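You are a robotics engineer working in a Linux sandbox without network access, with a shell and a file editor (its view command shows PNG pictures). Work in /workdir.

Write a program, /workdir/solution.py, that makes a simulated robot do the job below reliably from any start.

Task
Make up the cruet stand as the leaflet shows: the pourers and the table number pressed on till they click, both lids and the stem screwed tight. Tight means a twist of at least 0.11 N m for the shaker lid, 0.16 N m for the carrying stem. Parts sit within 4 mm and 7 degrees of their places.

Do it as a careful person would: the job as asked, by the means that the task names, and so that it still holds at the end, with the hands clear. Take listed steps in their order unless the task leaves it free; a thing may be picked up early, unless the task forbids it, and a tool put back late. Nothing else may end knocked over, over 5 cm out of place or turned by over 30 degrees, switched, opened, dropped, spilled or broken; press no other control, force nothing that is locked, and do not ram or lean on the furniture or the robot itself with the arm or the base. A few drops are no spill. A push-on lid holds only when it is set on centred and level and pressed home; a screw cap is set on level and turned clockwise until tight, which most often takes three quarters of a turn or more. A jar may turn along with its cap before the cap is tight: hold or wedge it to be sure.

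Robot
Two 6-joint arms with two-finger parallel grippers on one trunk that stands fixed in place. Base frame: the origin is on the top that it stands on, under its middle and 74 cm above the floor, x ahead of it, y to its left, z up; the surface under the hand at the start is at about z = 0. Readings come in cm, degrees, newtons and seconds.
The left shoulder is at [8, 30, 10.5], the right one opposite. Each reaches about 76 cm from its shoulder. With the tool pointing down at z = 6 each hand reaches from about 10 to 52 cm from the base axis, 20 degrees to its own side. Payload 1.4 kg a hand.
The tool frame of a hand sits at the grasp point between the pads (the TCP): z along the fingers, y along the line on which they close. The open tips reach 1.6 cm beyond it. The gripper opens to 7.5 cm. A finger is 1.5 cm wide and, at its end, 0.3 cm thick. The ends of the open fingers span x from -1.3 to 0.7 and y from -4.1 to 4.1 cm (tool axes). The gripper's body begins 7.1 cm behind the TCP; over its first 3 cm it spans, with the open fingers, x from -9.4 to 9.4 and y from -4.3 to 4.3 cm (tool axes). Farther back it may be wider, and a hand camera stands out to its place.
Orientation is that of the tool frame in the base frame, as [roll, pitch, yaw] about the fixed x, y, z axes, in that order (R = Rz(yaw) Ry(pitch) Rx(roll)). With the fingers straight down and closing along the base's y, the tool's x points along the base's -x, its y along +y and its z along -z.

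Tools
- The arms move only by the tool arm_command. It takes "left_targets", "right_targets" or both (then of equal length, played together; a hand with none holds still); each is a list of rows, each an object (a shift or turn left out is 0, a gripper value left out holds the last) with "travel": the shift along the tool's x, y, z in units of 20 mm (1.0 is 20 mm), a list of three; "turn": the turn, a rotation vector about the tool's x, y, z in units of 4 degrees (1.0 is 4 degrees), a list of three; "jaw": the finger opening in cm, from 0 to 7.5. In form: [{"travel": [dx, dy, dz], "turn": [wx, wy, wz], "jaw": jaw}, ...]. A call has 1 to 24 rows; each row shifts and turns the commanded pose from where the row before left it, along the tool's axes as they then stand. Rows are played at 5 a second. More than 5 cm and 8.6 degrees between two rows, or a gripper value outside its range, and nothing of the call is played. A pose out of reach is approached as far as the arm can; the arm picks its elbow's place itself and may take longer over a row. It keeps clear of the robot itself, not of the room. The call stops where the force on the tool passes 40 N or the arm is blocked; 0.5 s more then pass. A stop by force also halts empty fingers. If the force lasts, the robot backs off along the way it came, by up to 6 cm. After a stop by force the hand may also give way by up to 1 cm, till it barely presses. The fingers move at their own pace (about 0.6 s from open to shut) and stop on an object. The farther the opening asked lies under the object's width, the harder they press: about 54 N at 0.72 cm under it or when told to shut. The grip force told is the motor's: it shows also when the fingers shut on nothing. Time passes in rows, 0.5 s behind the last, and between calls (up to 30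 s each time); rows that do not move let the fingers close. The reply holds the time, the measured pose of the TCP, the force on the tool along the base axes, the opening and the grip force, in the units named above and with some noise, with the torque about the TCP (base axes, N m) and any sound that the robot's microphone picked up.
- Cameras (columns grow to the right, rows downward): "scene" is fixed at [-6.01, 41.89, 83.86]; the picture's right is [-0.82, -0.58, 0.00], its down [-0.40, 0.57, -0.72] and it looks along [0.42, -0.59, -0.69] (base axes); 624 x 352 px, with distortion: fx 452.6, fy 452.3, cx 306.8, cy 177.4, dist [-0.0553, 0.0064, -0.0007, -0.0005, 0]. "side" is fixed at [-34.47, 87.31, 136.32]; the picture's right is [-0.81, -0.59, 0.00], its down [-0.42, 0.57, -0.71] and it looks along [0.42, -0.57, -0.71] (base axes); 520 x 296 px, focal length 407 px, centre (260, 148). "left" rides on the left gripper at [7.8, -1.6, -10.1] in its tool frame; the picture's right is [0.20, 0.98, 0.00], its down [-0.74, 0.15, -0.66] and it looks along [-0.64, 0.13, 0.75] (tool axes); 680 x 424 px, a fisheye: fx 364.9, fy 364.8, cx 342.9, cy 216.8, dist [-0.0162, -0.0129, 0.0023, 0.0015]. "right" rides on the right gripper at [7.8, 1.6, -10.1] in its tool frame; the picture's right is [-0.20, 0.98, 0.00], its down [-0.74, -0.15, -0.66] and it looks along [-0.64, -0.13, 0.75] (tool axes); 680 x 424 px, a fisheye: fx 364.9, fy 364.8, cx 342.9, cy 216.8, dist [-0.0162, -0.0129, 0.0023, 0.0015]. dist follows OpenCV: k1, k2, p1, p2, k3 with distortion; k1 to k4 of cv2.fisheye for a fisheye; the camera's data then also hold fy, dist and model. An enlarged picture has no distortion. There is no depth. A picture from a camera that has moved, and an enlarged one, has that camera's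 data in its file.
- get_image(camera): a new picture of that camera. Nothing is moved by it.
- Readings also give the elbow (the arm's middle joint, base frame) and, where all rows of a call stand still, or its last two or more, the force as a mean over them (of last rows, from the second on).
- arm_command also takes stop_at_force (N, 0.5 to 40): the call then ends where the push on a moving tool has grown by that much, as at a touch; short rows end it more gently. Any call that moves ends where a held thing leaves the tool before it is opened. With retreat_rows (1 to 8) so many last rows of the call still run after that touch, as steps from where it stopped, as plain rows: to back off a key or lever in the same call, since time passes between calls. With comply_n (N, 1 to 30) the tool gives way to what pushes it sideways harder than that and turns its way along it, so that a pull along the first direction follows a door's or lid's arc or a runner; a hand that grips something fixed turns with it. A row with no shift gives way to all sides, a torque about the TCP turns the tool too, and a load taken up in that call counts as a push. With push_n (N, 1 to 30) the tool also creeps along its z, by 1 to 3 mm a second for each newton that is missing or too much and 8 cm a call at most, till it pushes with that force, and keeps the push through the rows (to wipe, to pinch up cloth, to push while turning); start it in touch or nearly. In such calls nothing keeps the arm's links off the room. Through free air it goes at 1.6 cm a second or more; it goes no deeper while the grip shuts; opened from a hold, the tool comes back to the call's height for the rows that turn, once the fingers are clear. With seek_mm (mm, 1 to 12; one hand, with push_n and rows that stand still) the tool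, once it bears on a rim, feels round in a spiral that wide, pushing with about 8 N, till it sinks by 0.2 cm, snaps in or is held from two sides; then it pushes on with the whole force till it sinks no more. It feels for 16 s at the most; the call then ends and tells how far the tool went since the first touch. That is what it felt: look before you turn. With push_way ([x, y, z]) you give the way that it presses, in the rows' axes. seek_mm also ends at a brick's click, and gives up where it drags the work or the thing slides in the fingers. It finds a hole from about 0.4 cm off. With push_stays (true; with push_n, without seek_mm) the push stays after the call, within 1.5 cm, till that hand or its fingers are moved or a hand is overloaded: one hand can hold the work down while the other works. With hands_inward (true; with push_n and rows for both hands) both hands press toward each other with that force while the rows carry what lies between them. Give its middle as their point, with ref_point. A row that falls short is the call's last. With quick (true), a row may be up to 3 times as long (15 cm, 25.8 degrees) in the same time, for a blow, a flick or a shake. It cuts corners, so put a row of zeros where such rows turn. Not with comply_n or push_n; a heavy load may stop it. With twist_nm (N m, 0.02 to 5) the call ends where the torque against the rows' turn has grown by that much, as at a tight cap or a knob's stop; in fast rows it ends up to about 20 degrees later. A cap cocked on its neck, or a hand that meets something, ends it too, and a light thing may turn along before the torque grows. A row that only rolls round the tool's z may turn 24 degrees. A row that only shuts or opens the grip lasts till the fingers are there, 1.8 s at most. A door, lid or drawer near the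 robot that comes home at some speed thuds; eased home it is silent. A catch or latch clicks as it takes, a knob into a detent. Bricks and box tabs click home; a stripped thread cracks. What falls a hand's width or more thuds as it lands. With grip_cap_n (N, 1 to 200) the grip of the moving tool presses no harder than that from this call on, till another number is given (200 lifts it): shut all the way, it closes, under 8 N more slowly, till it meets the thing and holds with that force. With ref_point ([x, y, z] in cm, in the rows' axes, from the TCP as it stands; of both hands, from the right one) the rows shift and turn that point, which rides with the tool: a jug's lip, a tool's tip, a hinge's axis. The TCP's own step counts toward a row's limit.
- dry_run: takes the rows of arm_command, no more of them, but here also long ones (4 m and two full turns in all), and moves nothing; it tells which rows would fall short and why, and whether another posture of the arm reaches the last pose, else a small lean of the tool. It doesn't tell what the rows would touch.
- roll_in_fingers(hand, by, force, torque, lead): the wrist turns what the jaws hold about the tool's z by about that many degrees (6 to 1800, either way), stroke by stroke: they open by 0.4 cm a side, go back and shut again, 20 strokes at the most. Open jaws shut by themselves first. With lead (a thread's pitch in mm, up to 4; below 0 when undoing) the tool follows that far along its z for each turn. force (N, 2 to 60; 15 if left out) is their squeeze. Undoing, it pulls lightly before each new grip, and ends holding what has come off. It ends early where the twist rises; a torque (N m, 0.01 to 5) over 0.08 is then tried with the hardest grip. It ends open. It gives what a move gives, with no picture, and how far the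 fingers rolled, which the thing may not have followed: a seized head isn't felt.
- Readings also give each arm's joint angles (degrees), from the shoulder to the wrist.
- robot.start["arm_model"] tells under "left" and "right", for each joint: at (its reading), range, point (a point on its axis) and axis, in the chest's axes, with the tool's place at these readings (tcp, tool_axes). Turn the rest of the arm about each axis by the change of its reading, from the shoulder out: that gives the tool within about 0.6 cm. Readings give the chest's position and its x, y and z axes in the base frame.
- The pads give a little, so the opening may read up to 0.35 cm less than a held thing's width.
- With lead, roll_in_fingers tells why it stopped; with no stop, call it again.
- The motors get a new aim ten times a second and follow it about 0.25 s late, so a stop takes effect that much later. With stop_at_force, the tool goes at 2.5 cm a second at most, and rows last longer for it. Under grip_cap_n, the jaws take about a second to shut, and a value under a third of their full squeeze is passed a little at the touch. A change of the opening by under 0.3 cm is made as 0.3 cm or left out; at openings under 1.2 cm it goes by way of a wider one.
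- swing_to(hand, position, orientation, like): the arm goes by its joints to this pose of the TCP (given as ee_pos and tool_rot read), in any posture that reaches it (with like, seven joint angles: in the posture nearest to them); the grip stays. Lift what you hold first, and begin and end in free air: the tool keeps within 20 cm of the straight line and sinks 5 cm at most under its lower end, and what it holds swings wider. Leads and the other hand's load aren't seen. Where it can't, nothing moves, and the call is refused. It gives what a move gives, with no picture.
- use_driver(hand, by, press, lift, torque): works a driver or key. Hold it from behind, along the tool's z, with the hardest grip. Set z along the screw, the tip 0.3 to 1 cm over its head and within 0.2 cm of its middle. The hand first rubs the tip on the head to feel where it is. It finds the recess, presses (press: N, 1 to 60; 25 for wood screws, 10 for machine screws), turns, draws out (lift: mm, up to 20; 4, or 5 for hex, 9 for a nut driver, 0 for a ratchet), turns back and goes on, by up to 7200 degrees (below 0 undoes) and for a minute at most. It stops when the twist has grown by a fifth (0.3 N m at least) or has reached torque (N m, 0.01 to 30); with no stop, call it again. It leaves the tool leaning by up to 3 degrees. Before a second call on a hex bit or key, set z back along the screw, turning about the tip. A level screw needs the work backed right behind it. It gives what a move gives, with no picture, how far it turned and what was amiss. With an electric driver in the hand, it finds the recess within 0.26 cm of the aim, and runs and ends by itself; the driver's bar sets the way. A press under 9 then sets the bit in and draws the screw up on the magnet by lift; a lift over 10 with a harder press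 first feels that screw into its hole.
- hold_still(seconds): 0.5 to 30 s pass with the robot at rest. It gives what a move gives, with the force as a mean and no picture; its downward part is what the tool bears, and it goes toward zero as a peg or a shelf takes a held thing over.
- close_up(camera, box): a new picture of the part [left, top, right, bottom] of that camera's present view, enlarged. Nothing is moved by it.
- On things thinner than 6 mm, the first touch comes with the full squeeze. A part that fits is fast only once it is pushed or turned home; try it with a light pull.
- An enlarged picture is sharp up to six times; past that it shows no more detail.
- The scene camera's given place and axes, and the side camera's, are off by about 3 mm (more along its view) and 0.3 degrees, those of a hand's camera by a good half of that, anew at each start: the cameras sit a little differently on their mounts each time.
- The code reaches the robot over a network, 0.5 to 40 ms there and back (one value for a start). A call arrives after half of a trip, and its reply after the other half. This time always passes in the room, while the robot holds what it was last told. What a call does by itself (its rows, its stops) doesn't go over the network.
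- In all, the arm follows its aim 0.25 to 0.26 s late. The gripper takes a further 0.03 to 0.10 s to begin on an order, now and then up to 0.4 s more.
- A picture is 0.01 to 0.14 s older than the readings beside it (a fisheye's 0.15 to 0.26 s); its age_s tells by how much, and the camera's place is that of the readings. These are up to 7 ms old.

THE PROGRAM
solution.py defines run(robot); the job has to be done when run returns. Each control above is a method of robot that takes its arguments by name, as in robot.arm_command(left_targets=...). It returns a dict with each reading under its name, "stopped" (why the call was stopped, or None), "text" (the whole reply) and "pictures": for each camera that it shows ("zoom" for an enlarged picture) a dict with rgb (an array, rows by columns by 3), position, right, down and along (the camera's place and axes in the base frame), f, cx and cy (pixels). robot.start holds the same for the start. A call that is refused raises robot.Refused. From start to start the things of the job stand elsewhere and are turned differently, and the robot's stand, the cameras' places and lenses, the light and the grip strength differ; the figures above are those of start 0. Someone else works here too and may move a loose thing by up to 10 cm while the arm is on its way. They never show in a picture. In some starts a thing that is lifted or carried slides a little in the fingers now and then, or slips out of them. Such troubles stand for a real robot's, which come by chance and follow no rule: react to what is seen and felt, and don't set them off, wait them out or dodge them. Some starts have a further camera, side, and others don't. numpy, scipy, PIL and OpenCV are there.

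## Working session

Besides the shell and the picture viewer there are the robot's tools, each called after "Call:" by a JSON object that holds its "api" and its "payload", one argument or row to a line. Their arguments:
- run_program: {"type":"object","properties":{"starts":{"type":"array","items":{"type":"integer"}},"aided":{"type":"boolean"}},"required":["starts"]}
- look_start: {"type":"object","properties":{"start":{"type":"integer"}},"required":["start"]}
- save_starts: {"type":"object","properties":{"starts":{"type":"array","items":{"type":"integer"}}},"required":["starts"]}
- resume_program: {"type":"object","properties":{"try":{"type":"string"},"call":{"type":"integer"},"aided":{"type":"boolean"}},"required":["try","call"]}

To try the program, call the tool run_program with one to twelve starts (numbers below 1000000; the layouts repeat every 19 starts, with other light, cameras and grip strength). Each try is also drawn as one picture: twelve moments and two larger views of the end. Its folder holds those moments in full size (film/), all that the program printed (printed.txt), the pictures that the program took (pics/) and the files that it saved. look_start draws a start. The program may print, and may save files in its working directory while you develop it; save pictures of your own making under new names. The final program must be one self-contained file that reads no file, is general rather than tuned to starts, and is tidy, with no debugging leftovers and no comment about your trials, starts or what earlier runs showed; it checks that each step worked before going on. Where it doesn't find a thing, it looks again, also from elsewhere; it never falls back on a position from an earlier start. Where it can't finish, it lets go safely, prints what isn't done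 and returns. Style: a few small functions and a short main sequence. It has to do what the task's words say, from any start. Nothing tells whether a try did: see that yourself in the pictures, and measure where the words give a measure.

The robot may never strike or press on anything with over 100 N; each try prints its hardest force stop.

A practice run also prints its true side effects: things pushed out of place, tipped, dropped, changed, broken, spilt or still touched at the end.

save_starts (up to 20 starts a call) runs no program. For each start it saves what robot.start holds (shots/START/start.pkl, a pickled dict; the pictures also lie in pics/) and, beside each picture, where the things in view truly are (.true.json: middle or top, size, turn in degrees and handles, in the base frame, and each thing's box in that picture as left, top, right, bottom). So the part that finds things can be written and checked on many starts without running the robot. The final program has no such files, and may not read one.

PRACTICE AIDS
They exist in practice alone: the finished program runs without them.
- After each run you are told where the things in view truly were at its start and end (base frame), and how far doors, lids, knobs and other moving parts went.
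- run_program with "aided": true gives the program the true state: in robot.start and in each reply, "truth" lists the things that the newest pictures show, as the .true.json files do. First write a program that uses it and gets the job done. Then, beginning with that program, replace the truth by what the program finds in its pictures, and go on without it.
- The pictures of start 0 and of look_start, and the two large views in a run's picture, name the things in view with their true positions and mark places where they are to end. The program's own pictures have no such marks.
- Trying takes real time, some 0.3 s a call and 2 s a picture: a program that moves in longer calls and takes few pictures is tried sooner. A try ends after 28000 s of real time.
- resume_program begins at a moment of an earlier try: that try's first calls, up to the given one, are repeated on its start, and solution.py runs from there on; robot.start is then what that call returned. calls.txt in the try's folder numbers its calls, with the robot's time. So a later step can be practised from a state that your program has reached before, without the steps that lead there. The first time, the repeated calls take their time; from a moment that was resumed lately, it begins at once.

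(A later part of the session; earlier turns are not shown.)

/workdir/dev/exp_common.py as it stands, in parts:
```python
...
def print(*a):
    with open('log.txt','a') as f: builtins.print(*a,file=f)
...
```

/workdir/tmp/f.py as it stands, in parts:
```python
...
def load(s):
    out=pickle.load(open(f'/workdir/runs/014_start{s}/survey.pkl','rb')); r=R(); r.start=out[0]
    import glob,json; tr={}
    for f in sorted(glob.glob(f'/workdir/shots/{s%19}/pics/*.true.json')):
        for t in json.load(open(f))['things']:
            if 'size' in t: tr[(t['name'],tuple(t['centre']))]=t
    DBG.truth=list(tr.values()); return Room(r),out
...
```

```bash
cd /workdir/runs/023_start134; awk '{printf "%s:%s:%s ", $1,int($2),substr($4,1,1)} NR%25==0{print ""}' calls.txt | sed -n 30,60p; cat pics/998_zoom.json; cat ../../mont.py
```

```text
726:1174:a 727:1175:a 728:1180:a 729:1181:a 730:1183:a 731:1184:a 732:1184:g 733:1185:a 734:1187:a 735:1188:a 736:1193:a 737:1194:a 738:1195:a 739:1197:a 740:1197:g 741:1198:a 742:1200:a 743:1201:a 744:1205:a 745:1207:a 746:1208:a 747:1210:a 748:1210:g 749:1211:a 750:1213:a 
751:1214:a 752:1218:a 753:1220:a 754:1221:a 755:1223:a 756:1223:g 757:1224:a 758:1225:a 759:1227:a 760:1231:a 761:1233:a 762:1234:a 763:1236:a 764:1236:g 765:1237:a 766:1238:a 767:1240:a 768:1244:a 769:1246:a 770:1247:a 771:1249:a 772:1249:g 773:1250:a 774:1251:a 775:1253:a 
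776:1257:a 777:1259:a 778:1260:a 779:1262:a 780:1262:g 781:1263:a 782:1264:a 783:1266:a 784:1270:a 785:1272:a 786:1273:a 787:1275:a 788:1275:g 789:1276:a 790:1277:a 791:1279:a 792:1284:a 793:1285:a 794:1286:a 795:1288:a 796:1288:g 797:1289:a 798:1291:a 799:1292:a 800:1297:a 
801:1298:a 802:1300:a 803:1301:a 804:1301:g 805:1302:a 806:1304:a 807:1305:a 808:1310:a 809:1311:a 810:1313:a 811:1314:a 812:1314:g 813:1316:a 814:1317:a 815:1318:a 816:1323:a 817:1325:a 818:1326:a 819:1327:a 820:1327:g 821:1329:a 822:1330:a 823:1332:a 824:1336:a 825:1338:a 
826:1339:a 827:1340:a 828:1340:g 829:1342:a 830:1343:a 831:1345:a 832:1349:a 833:1351:a 834:1352:a 835:1354:a 836:1354:g 837:1355:a 838:1357:a 839:1358:a 840:1362:a 841:1364:a 842:1365:a 843:1367:a 844:1367:g 845:1368:a 846:1370:a 847:1371:a 848:1375:a 849:1377:a 850:1378:a 
851:1380:a 852:1380:g 853:1381:a 854:1382:a 855:1384:a 856:1386:a 857:1387:a 858:1389:a 859:1390:a 860:1392:a 861:1393:a 862:1395:a 863:1395:g 864:1397:a 865:1398:a 866:1400:a 867:1401:a 868:1403:a 869:1405:a 870:1405:g 871:1411:a 872:1411:g 873:1411:c 874:1411:c 875:1412:c 
876:1412:g 877:1412:g 878:1413:c 879:1418:a 880:1418:g 881:1420:a 882:1421:g 883:1422:a 884:1422:g 885:1425:a 886:1425:g 887:1425:c 888:1433:a 889:1433:g 890:1437:a 891:1437:g 892:1440:a 893:1440:g 894:1444:a 895:1444:g 896:1444:c 897:1445:c 898:1472:a 899:1474:a 900:1474:g 
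901:1475:c 902:1479:a 903:1479:g 904:1482:a 905:1482:g 906:1482:c 907:1482:c 908:1483:c 909:1483:g 910:1483:g 911:1484:c 912:1489:a 913:1489:g 914:1492:a 915:1492:g 916:1494:a 917:1494:g 918:1496:a 919:1496:g 920:1496:c 921:1504:a 922:1504:g 923:1508:a 924:1508:g 925:1511:a 
926:1511:g 927:1515:a 928:1515:g 929:1515:c 930:1515:c 931:1541:a 932:1544:a 933:1544:g 934:1544:c 935:1548:a 936:1548:g 937:1550:a 938:1550:g 939:1551:c 940:1551:c 941:1551:c 942:1552:g 943:1552:g 944:1553:c 945:1558:a 946:1558:g 947:1560:a 948:1560:g 949:1562:a 950:1562:g 
951:1565:a 952:1565:g 953:1565:c 954:1576:a 955:1576:g 956:1579:a 957:1579:g 958:1583:a 959:1583:g 960:1587:a 961:1587:g 962:1587:c 963:1587:c 964:1613:a 965:1616:a 966:1616:g 967:1616:c 968:1620:a 969:1620:g 970:1623:a 971:1623:g 972:1623:c 973:1623:c 974:1624:c 975:1624:g 
976:1624:g 977:1625:c 978:1629:a 979:1629:g 980:1632:a 981:1632:g 982:1634:a 983:1634:g 984:1636:a 985:1636:g 986:1637:c 987:1647:a 988:1647:g 989:1650:a 990:1650:g 991:1653:a 992:1653:g 993:1657:a 994:1657:g 995:1658:c 996:1658:c 997:1684:a 998:1687:a 999:1687:g 1000:1687:c 
1001:1692:a 1002:1692:g 1003:1694:a 1004:1694:g 1005:1694:c 1006:1695:c 1007:1695:c 1008:1695:g 1009:1696:g 1010:1696:c 1011:1701:a 1012:1701:g 1013:1704:a 1014:1704:g 1015:1705:a 1016:1705:g 1017:1708:a 1018:1708:g 1019:1708:c 1020:1717:a 1021:1717:g 1022:1721:a 1023:1721:g 1024:1724:a 1025:1724:g 
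1026:1728:a 1027:1728:g 1028:1728:c 1029:1728:c 1030:1757:a 1031:1759:a 1032:1759:g 1033:1759:c 1034:1763:a 1035:1763:g 1036:1766:a 1037:1766:g 1038:1766:c 1039:1767:c 1040:1767:c 1041:1767:g 1042:1768:g 1043:1768:c 1044:1773:a 1045:1773:g 1046:1776:a 1047:1776:g 1048:1777:a 1049:1778:g 1050:1780:a 
1051:1780:g 1052:1780:c 1053:1790:a 1054:1790:g 1055:1793:a 1056:1793:g 1057:1796:a 1058:1796:g 1059:1800:a 1060:1800:g 1061:1801:c 1062:1801:c 1063:1825:a 1064:1830:a 1065:1830:g 1066:1830:c 1067:1835:a 1068:1835:g 1069:1840:a 1070:1840:g 1071:1840:c 1072:1840:c 1073:1841:c 1074:1841:g 1075:1841:g 
1076:1842:c 1077:1847:a 1078:1847:g 1079:1849:a 1080:1850:g 1081:1851:a 1082:1851:g 1083:1854:a 1084:1854:g 1085:1854:c 1086:1864:a 1087:1864:g 1088:1867:a 1089:1868:g 1090:1870:a 1091:1871:g 1092:1874:a 1093:1874:g 1094:1875:c 1095:1875:c 1096:1899:a 1097:1905:a 1098:1905:g 1099:1905:c 1100:1909:a 
1101:1909:g 1102:1914:a 1103:1914:g 1104:1914:c 1105:1915:c 1106:1915:c 1107:1915:g 1108:1916:g 1109:1916:c 1110:1921:a 1111:1921:g 1112:1923:a 1113:1923:g 1114:1925:a 1115:1925:g 1116:1927:a 1117:1927:g 1118:1928:c 1119:1935:a 1120:1935:g 1121:1939:a 1122:1939:g 1123:1942:a 1124:1942:g 1125:1946:a 
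1126:1946:g 1127:1947:c 1128:1947:c 1129:1973:a 1130:1977:a 1131:1977:g 1132:1977:c 1133:1981:a 1134:1981:g 1135:1983:a 1136:1983:g 1137:1984:c 1138:1984:c 1139:1984:c 1140:1985:g 1141:1985:g 1142:1985:c 1143:1990:a 1144:1990:g 1145:1993:a 1146:1993:g 1147:1994:a 1148:1994:g 1149:1997:a 1150:1997:g 
1151:1997:c 1152:2008:a 1153:2008:g 1154:2011:a 1155:2011:g 1156:2014:a 1157:2014:g 1158:2018:a 1159:2018:g 1160:2018:c 1161:2018:c 1162:2046:a 1163:2052:a 1164:2053:a 1165:2053:g 1166:2053:c 1167:2053:c 1168:2055:a 1169:2055:g 1170:2058:a 1171:2058:g 1172:2061:a 1173:2061:g 1174:2063:a 1175:2064:a 
1176:2066:a 1177:2066:g 1178:2072:a 1179:2074:a 1180:2078:a 1181:2078:g 1182:2078:g 1183:2078:c 1184:2078:c 1185:2083:a 1186:2083:g 1187:2083:c 1188:2083:c 1189:2088:a 1190:2089:g 1191:2089:c 1192:2089:c 1193:2092:a 1194:2092:g 1195:2092:c 1196:2092:c 1197:2095:a 1198:2096:g 1199:2096:c 1200:2096:c 
1201:2099:a 1202:2099:g 1203:2099:c 1204:2099:c 1205:2102:a 1206:2104:a 1207:2106:a 1208:2107:a 1209:2109:a 1210:2109:g 1211:2110:g 1212:2110:c 1213:2111:c 1214:2111:c 1215:2114:a 1216:2114:g 1217:2115:g 1218:2115:c 1219:2115:c 1220:2119:a 1221:2119:g 1222:2119:c 1223:2119:c 1224:2124:a 1225:2124:g 
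1226:2124:c 1227:2125:c 1228:2126:g 1229:2126:c 1230:2126:c 1231:2131:a 1232:2131:g 1233:2131:c 1234:2131:c 1235:2132:g 1236:2132:c 1237:2132:c 1238:2137:a 1239:2137:g 1240:2138:c 1241:2138:c 1242:2141:a 1243:2143:a 1244:2144:a 1245:2145:a 1246:2147:a 1247:2147:g 1248:2147:c 1249:2147:c 1250:2150:a 
1251:2153:a 1252:2156:a 1253:2156:g 1254:2156:g 1255:2157:c 1256:2160:g 1257:2161:c 1258:2166:a 1259:2171:a 1260:2175:a 1261:2180:a 1262:2182:a 1263:2182:g 1264:2182:c 1265:2185:a 1266:2185:g 1267:2188:a 1268:2188:g 1269:2190:a 1270:2191:a 1271:2193:a 1272:2193:g 1273:2199:a 1274:2203:a 1275:2203:g 
1276:2204:g 1277:2204:c 1278:2206:a 1279:2206:g 1280:2206:c 1281:2209:a 1282:2209:g 1283:2209:c 1284:2212:a 1285:2212:g 1286:2213:c 1287:2216:a 1288:2216:g 1289:2216:c 1290:2219:a 1291:2219:g 1292:2219:c 1293:2222:a 1294:2223:a 1295:2225:a 1296:2226:a 1297:2226:g 1298:2226:g 1299:2226:c 1300:2228:a 
1301:2228:g 1302:2228:c 1303:2231:a 1304:2231:g 1305:2231:c 1306:2234:a 1307:2234:g 1308:2234:c 1309:2238:a 1310:2238:g 1311:2238:c 1312:2241:a 1313:2241:g 1314:2241:c 1315:2244:a 1316:2245:a 1317:2247:a 1318:2248:a 1319:2248:g 1320:2248:g 1321:2248:c 1322:2250:a 1323:2250:g 1324:2250:c 1325:2253:a 
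1326:2253:g 1327:2253:c 1328:2256:a 1329:2256:g 1330:2256:c 1331:2259:a 1332:2260:a 1333:2262:a 1334:2263:a 1335:2263:g 1336:2264:g 1337:2264:c 1338:2266:a 1339:2266:g 1340:2266:c 1341:2268:a 1342:2268:g 1343:2269:c 1344:2272:a 1345:2272:g 1346:2272:c 1347:2274:a 1348:2276:a 1349:2277:a 1350:2278:a 
1351:2278:g 1352:2279:g 1353:2279:c 1354:2281:a 1355:2281:g 1356:2281:c 1357:2284:a 1358:2284:g 1359:2284:c 1360:2287:a 1361:2287:g 1362:2287:c 1363:2290:a 1364:2290:g 1365:2290:c 1366:2293:a 1367:2293:g 1368:2293:c 1369:2296:a 1370:2298:a 1371:2299:a 1372:2300:a 1373:2300:g 1374:2301:g 1375:2301:c 
1376:2303:a 1377:2303:g 1378:2303:c 1379:2306:a 1380:2306:g 1381:2306:c 1382:2309:a 1383:2309:g 1384:2309:c 1385:2311:a 1386:2313:a 1387:2315:a 1388:2316:a 1389:2316:g 1390:2316:g 1391:2316:c 1392:2318:a 1393:2318:g 1394:2318:c 1395:2321:a 1396:2321:g 1397:2321:c 1398:2324:a 1399:2324:g 1400:2324:c 
1401:2327:a 1402:2328:a 1403:2330:a 1404:2331:a 1405:2331:g 1406:2331:g 1407:2331:c 1408:2333:a 1409:2333:g 1410:2333:c 1411:2336:a 1412:2336:g 1413:2336:c 1414:2339:a 1415:2339:g 1416:2339:c 1417:2342:a 1418:2342:g 1419:2343:c 1420:2345:a 1421:2346:g 1422:2346:c 1423:2348:a 1424:2350:a 1425:2351:a 
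1426:2353:a 1427:2353:g 1428:2353:g 1429:2353:c 1430:2355:a 1431:2355:g 1432:2355:c 1433:2358:a 1434:2358:g 1435:2358:c 1436:2361:a 1437:2361:g 1438:2361:c 1439:2364:a 1440:2364:g 1441:2364:c 1442:2367:a 1443:2368:a 1444:2370:a 1445:2371:a 1446:2377:a 1447:2380:a 1448:2383:a 1449:2384:a 1450:2386:a 
1451:2387:a 1452:2389:a 1453:2390:a 1454:2390:g 1455:2391:c 1456:2392:a 1457:2397:a 1458:2401:a {"position": [-0.57, 34.16, 90.93], "right": [-0.8975, -0.4411, 0.0], "down": [-0.3409, 0.6936, -0.6345], "along": [0.2799, -0.5695, -0.7729], "f": 807.4, "cx": 340.4, "cy": 192.5, "age_s": 0.115}import sys, cv2, numpy as np
out=sys.argv[1]; cols=int(sys.argv[2]); sc=float(sys.argv[3]); fs=sys.argv[4:]
ims=[cv2.imread(f) for f in fs]
ims=[cv2.resize(i,None,fx=sc,fy=sc,interpolation=cv2.INTER_CUBIC if sc>1 else cv2.INTER_AREA) for i in ims]
h=max(i.shape[0] for i in ims); w=max(i.shape[1] for i in ims)
rows=(len(ims)+cols-1)//cols
M=np.zeros((rows*h,cols*w,3),np.uint8)
for k,(i,f) in enumerate(zip(ims,fs)):
    r,c=divmod(k,cols); M[r*h:r*h+i.shape[0],c*w:c*w+i.shape[1]]=i
    cv2.putText(M,f.split('/')[-1][:-4],(c*w+3,r*h+14),0,0.45,(0,255,255),1)
cv2.imwrite(out,M)
```

```bash
cd /workdir/runs/023_start134; awk '{printf "%s:%s:%s ", $1,int($2),substr($4,1,1)} NR%25==0{print ""}' calls.txt | sed -n 23,29p; ls pics | grep png | sort -n | awk -F_ '$1>=620 && $1<=900' | tr '\n' ' '
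```

```text
551:917:a 552:919:a 553:919:g 554:924:a 555:925:a 556:931:a 557:933:a 558:938:a 559:939:a 560:939:g 561:940:g 562:940:c 563:940:c 564:943:a 565:943:g 566:943:c 567:943:c 568:946:a 569:946:g 570:946:c 571:946:c 572:949:a 573:949:g 574:950:c 575:950:c 
576:953:a 577:953:g 578:953:c 579:953:c 580:956:a 581:956:g 582:956:c 583:956:c 584:959:a 585:961:a 586:962:a 587:967:a 588:968:a 589:970:a 590:972:a 591:972:g 592:973:a 593:975:a 594:976:a 595:981:a 596:982:a 597:984:a 598:986:a 599:986:g 600:988:a 
601:989:a 602:990:a 603:995:a 604:996:a 605:998:a 606:1000:a 607:1000:g 608:1001:a 609:1003:a 610:1004:a 611:1009:a 612:1010:a 613:1011:a 614:1014:a 615:1014:g 616:1015:a 617:1016:a 618:1018:a 619:1022:a 620:1024:a 621:1025:a 622:1028:a 623:1028:g 624:1029:a 625:1030:a 
626:1032:a 627:1036:a 628:1038:a 629:1039:a 630:1041:a 631:1041:g 632:1043:a 633:1044:a 634:1046:a 635:1050:a 636:1052:a 637:1053:a 638:1055:a 639:1055:g 640:1057:a 641:1058:a 642:1060:a 643:1064:a 644:1065:a 645:1067:a 646:1069:a 647:1069:g 648:1071:a 649:1072:a 650:1074:a 
651:1075:a 652:1077:a 653:1078:a 654:1080:a 655:1081:a 656:1083:a 657:1085:a 658:1085:g 659:1086:a 660:1088:a 661:1089:a 662:1091:a 663:1092:a 664:1094:a 665:1096:a 666:1097:a 667:1098:a 668:1101:a 669:1101:g 670:1102:a 671:1103:a 672:1105:a 673:1106:a 674:1108:a 675:1109:a 
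676:1111:a 677:1113:a 678:1114:a 679:1116:a 680:1118:a 681:1127:a 682:1132:a 683:1133:a 684:1133:g 685:1133:c 686:1133:c 687:1137:a 688:1137:g 689:1139:a 690:1139:g 691:1141:a 692:1141:g 693:1142:g 694:1142:c 695:1142:c 696:1144:a 697:1146:a 698:1148:a 699:1148:g 700:1153:a 
701:1153:g 702:1153:g 703:1153:c 704:1153:c 705:1156:a 706:1156:g 707:1156:c 708:1156:c 709:1159:a 710:1159:g 711:1159:c 712:1159:c 713:1162:a 714:1162:g 715:1162:c 716:1162:c 717:1166:a 718:1166:g 719:1166:c 720:1166:c 721:1169:a 722:1169:g 723:1169:c 724:1170:c 725:1172:a 
621_right.png 622_zoom.png 623_zoom.png 625_right.png 626_zoom.png 627_zoom.png 636_right.png 644_right.png 652_right.png 660_right.png 669_right.png 677_right.png 685_right.png 693_right.png 705_right.png 716_right.png 732_right.png 733_zoom.png 734_zoom.png 736_right.png 738_right.png 740_right.png 741_right.png 742_zoom.png 743_zoom.png 747_right.png 749_left.png 750_right.png 751_zoom.png 752_zoom.png 754_right.png 755_zoom.png 756_zoom.png 758_right.png 759_zoom.png 760_zoom.png 762_right.png 763_zoom.png 764_zoom.png 766_right.png 767_zoom.png 768_zoom.png 770_right.png 771_zoom.png 772_zoom.png 780_right.png 789_right.png 797_right.png 805_right.png 813_right.png 821_right.png 830_right.png 838_right.png 846_right.png 854_right.png 862_right.png 871_right.png 879_right.png 887_right.png 895_right.png 
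```

```bash
cd /workdir/runs/023_start134/pics; ls | grep png | sort -n | awk -F_ '$1>=896 && $1<=990' | tr '\n' ' '; python3 ../../../mont.py ../../../tmp/m.png 4 0.55 754_right.png 755_zoom.png 756_zoom.png 770_right.png 771_zoom.png 772_zoom.png 780_right.png 789_right.png 813_right.png 854_right.png 887_right.png 895_right.png $(ls | grep png | sort -n | awk -F_ '$1>=896' | head -12)
```

```text
903_right.png 915_right.png 922_left.png 924_right.png 925_zoom.png 926_zoom.png 927_zoom.png 928_left.png 929_right.png 930_zoom.png 932_left.png 934_left.png 936_right.png 938_right.png 939_zoom.png 941_left.png 943_left.png 945_right.png 947_right.png 948_zoom.png 949_zoom.png 953_right.png 954_zoom.png 956_left.png 958_right.png 959_zoom.png 960_zoom.png 961_zoom.png 962_left.png 963_right.png 964_zoom.png 966_left.png 968_left.png 970_right.png 972_right.png 973_zoom.png 975_left.png 977_left.png 979_right.png 981_right.png 982_zoom.png 983_zoom.png 986_right.png 987_zoom.png 989_left.png 
```

View /workdir/tmp/m.png

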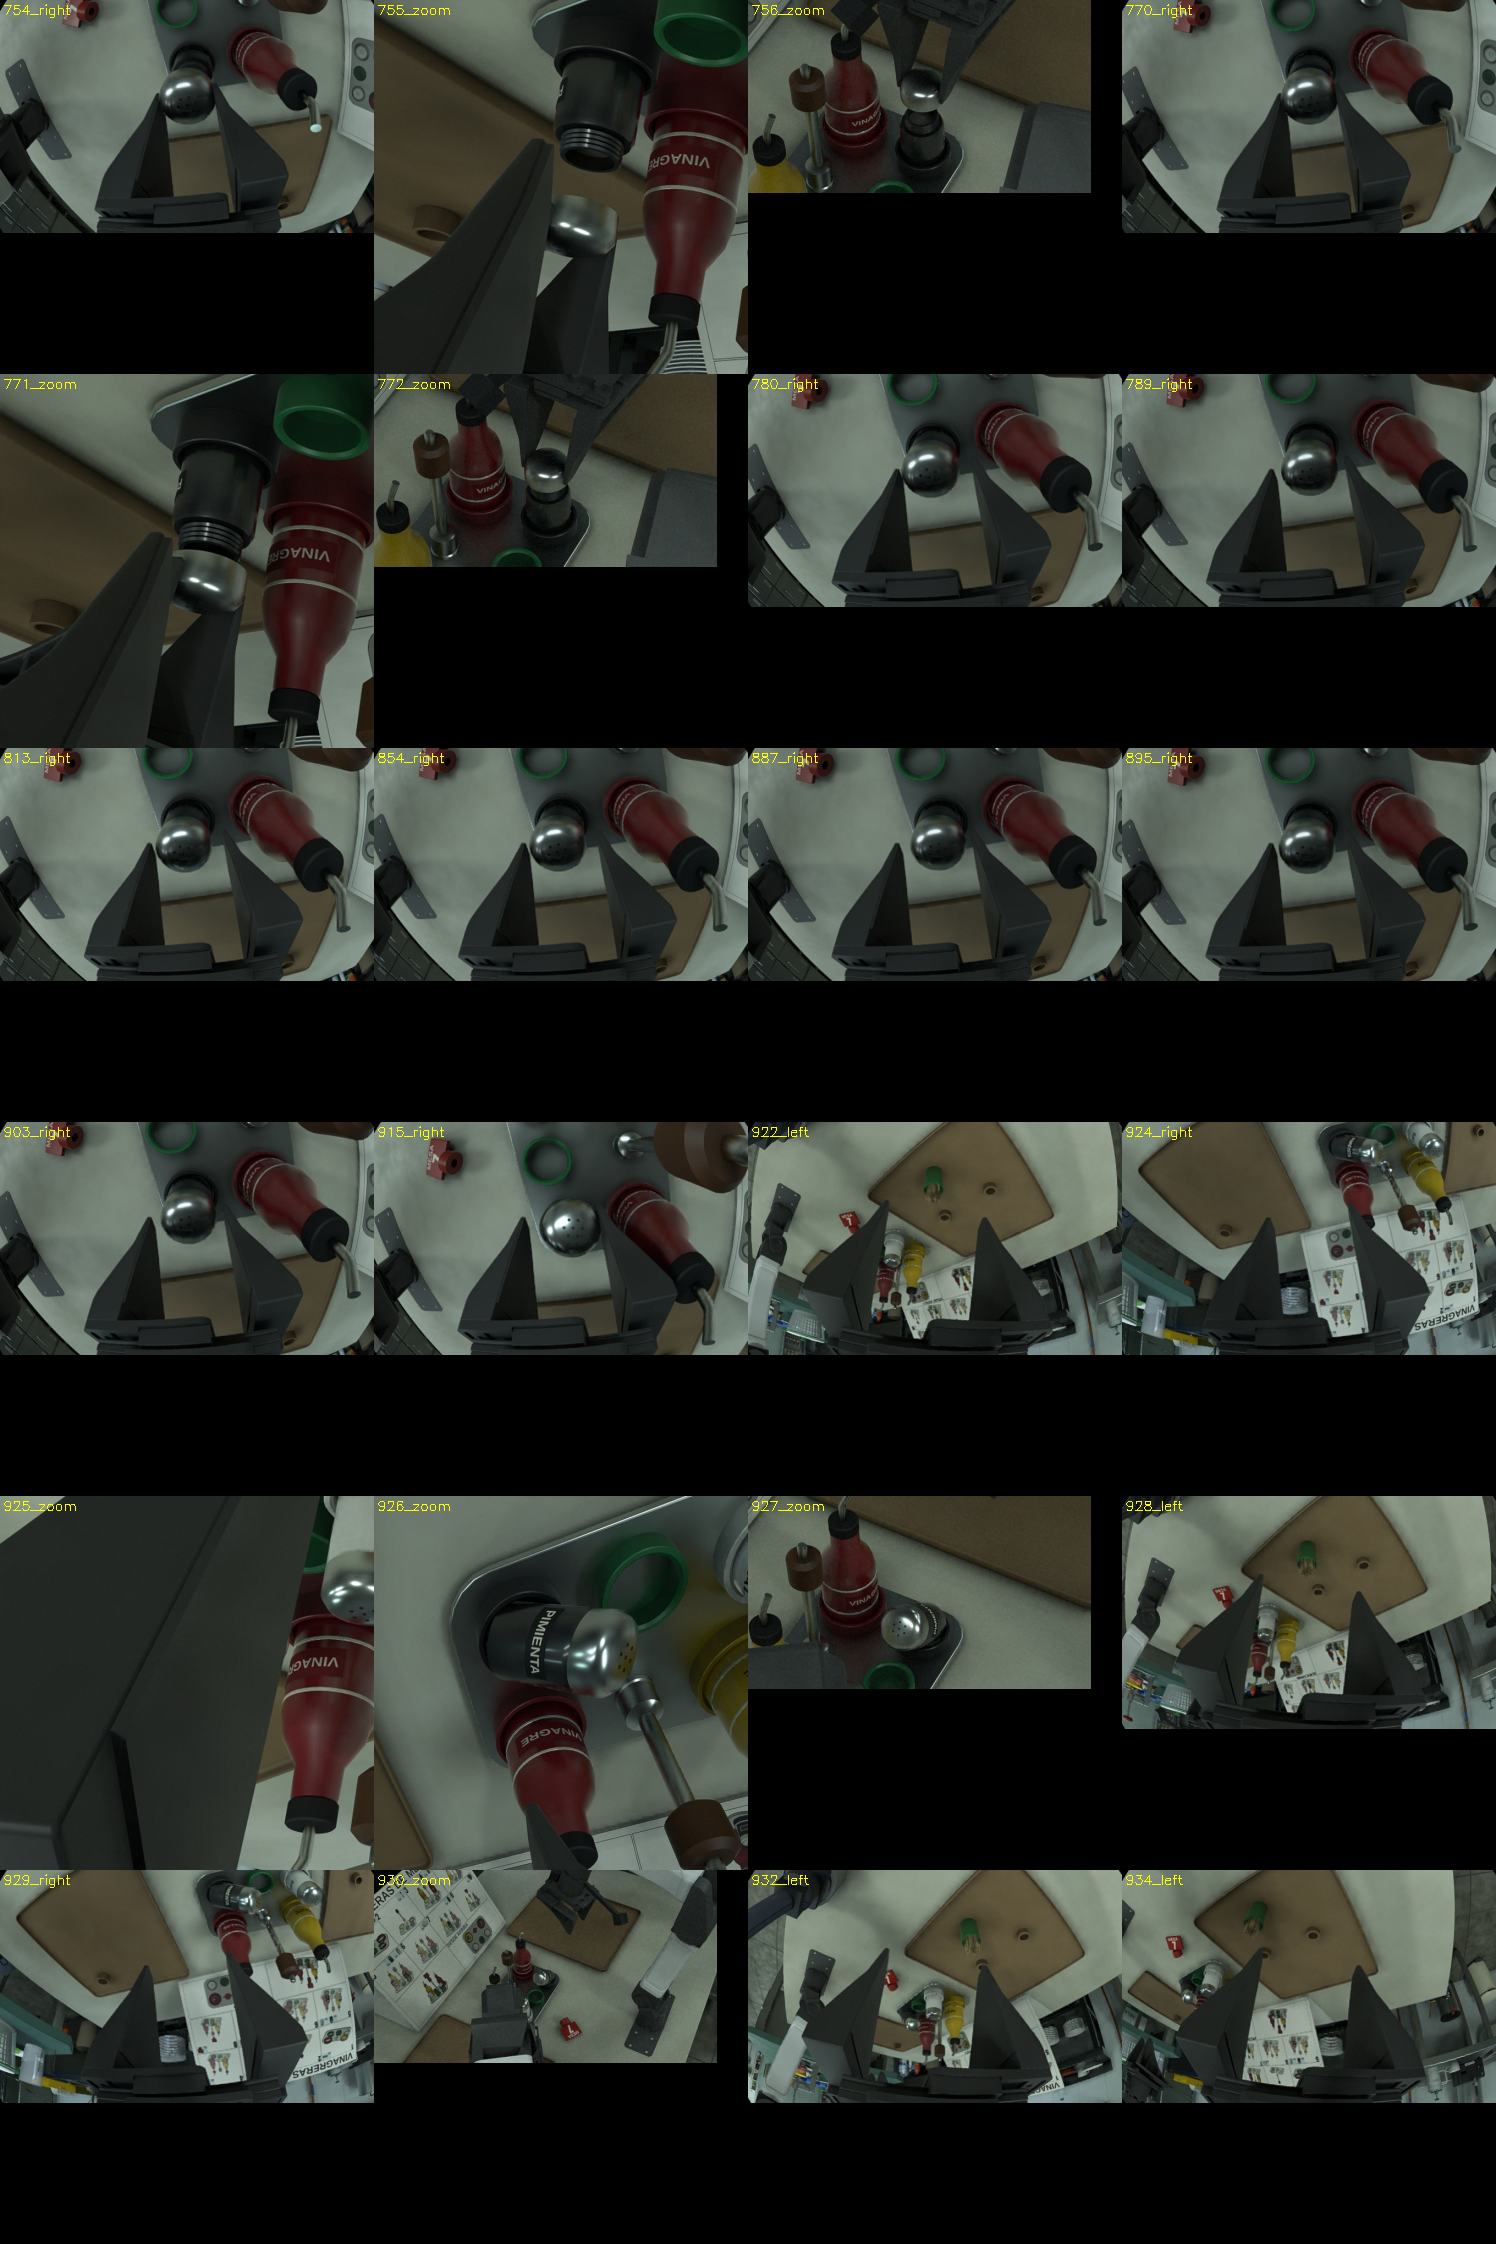

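```bash
cd /workdir/runs/023_start134/pics; ls | grep png | sort -n | awk -F_ '$1>=990' | sed 's/.png//;s/_right/r/;s/_left/l/;s/_zoom/z/' | tr '\n' ' '; python3 - <<'EOF'
import json,glob
z=[]
for f in sorted(glob.glob('*_zoom.json'),key=lambda f:int(f.split('_')[0])):
    n=int(f.split('_')[0]); j=json.load(open(f))
    if n>920 and j['position'][2]>70 and j['f']>1200: z.append(n)
print('\n',z)
EOF
```

```text
992r 993z 994z 995z 996l 997r 998z 1000l 1002l 1004r 1006r 1007z 1009l 1011l 1013r 1015r 1016z 1017z 1020r 1021z 1023l 1025r 1026z 1027z 1028z 1029l 1030r 1031z 1033l 1036l 1038r 1040r 1041z 1043l 1045l 1047r 1049r 1050z 1051z 1054r 1055z 1057l 1059r 1060z 1061z 1062z 1063l 1064r 1065z 1067l 1069l 1071r 1073r 1074z 1076l 1079l 1081r 1083r 1084z 1085z 1088r 1089z 1091l 1093r 1094z 1095z 1096z 1097l 1098r 1099z 1101l 1103l 1105r 1107r 1108z 1110l 1112l 1114r 1116r 1117z 1118z 1122r 1123z 1125l 1127r 1128z 1129z 1130z 1131l 1132r 1133z 1135l 1137l 1139r 1141r 1142z 1144l 1146l 1148r 1150r 1151z 1152z 1155r 1156z 1158l 1160r 1161z 1162z 1163z 1164l 1165r 1166z 1168l 1171l 1173r 1175r 1176z 1178l 1180l 1182r 1184r 1185z 1186z 1189r 1190z 1192l 1194r 1195z 1196z 1197z 1198l 1199r 1200z 1202l 1204l 1206r 1208r 1209z 1211l 1213l 1215r 1217r 1218z 1219z 1224r 1225z 1226z 1228r 1230r 1232r 1236r 1240l 1241r 1242z 1243z 1245r 1246z 1247z 1249r 1250z 1251z 1253r 1254z 1255z 1257r 1258z 1259z 1261r 1262z 1263z 1269l 1270r 1271z 1272z 1273z 1275l 1276r 1277z 1278z 1280r 1281z 1282z 1284r 1285z 1286z 1287r 1288z 1289z 1291r 1292z 1293z 1294r 1295z 1296z 1298r 1299z 1300z 1306r 1307z 1308z 1313l 1314r 1315z 1316l 1317z 1323r 1324z 1326r 1328r 1332r 1335l 1336r 1337z 1339r 1340z 1342r 1343z 1345r 1346z 1348r 1349z 1351r 1352z 1357l 1358r 1359z 1361r 1362z 1364r 1365z 1367r 1368z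 1370r 1371z 1373r 1374z 1379l 1380r 1381z 1383r 1384z 1386r 1387z 1389r 1390z 1395l 1396r 1397z 1399r 1400z 1402r 1403z 1406r 1407z 1412l 1413r 1414z 1416r 1417z 1419r 1420z 1422r 1423z 1425r 1426z 1428r 1429z 1434l 1435r 1436z 1438r 1439z 1441r 1442z 1444r 1445z 1450l 1451r 1452z 1454r 1455z 1457r 1458z 1460r 1461z 1466l 1467r 1468z 1470r 1471z 1473r 1474z 1476r 1477z 1479r 1480z 1482r 1483z 1488l 1489r 1490z 1492r 1493z 1495r 1496z 1498r 1499z 1501r 1502z 1515r 1516z 
 [927, 954, 961, 987, 995, 1021, 1028, 1055, 1062, 1089, 1096, 1123, 1130, 1156, 1163, 1190, 1197, 1226, 1243, 1247, 1251, 1255, 1259, 1263, 1273, 1278, 1282, 1286, 1289, 1293, 1296, 1300, 1308, 1317, 1324, 1337, 1340, 1343, 1346, 1349, 1352, 1359, 1362, 1365, 1368, 1371, 1374, 1381, 1384, 1387, 1390, 1397, 1400, 1403, 1407, 1414, 1417, 1420, 1423, 1426, 1429, 1436, 1439, 1442, 1445, 1452, 1455, 1458, 1461, 1468, 1471, 1474, 1477, 1480, 1483, 1490, 1493, 1496, 1499, 1502, 1516]
```

```bash
cd /workdir/runs/023_start134/pics; python3 ../../../mont.py ../../../tmp/m.png 4 0.55 1197_zoom.png 1226_zoom.png 1243_zoom.png 1251_zoom.png 1263_zoom.png 1273_zoom.png 1286_zoom.png 1300_zoom.png 1308_zoom.png 1317_zoom.png 1337_zoom.png 1352_zoom.png 1335_left.png 1336_right.png 1351_right.png 1357_left.png 1373_right.png 1374_zoom.png 1501_right.png 1502_zoom.png
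```

```text
(no output)
```

View /workdir/tmp/m.png

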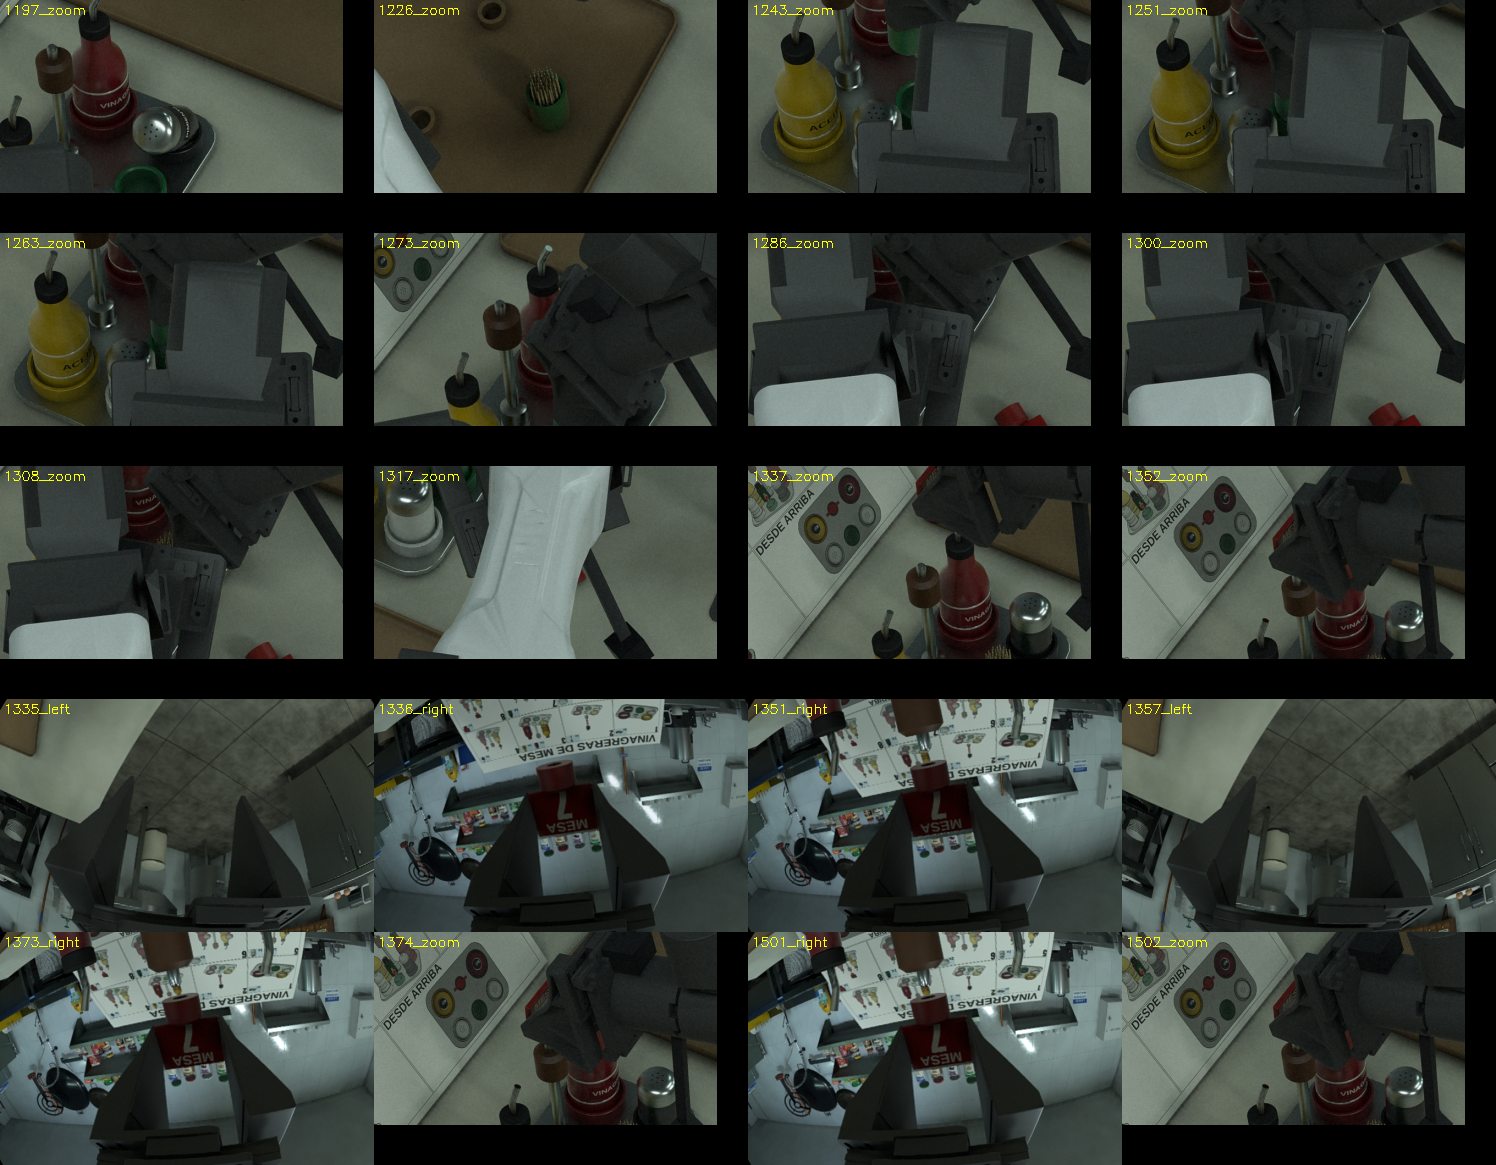

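```bash
cd /workdir/runs; python3 ../mont.py ../tmp/m.png 4 0.6 $(ls 023_start140/film/* | head -8) $(ls 023_start144/film/* | head -8)
```

```text
(no output)
```

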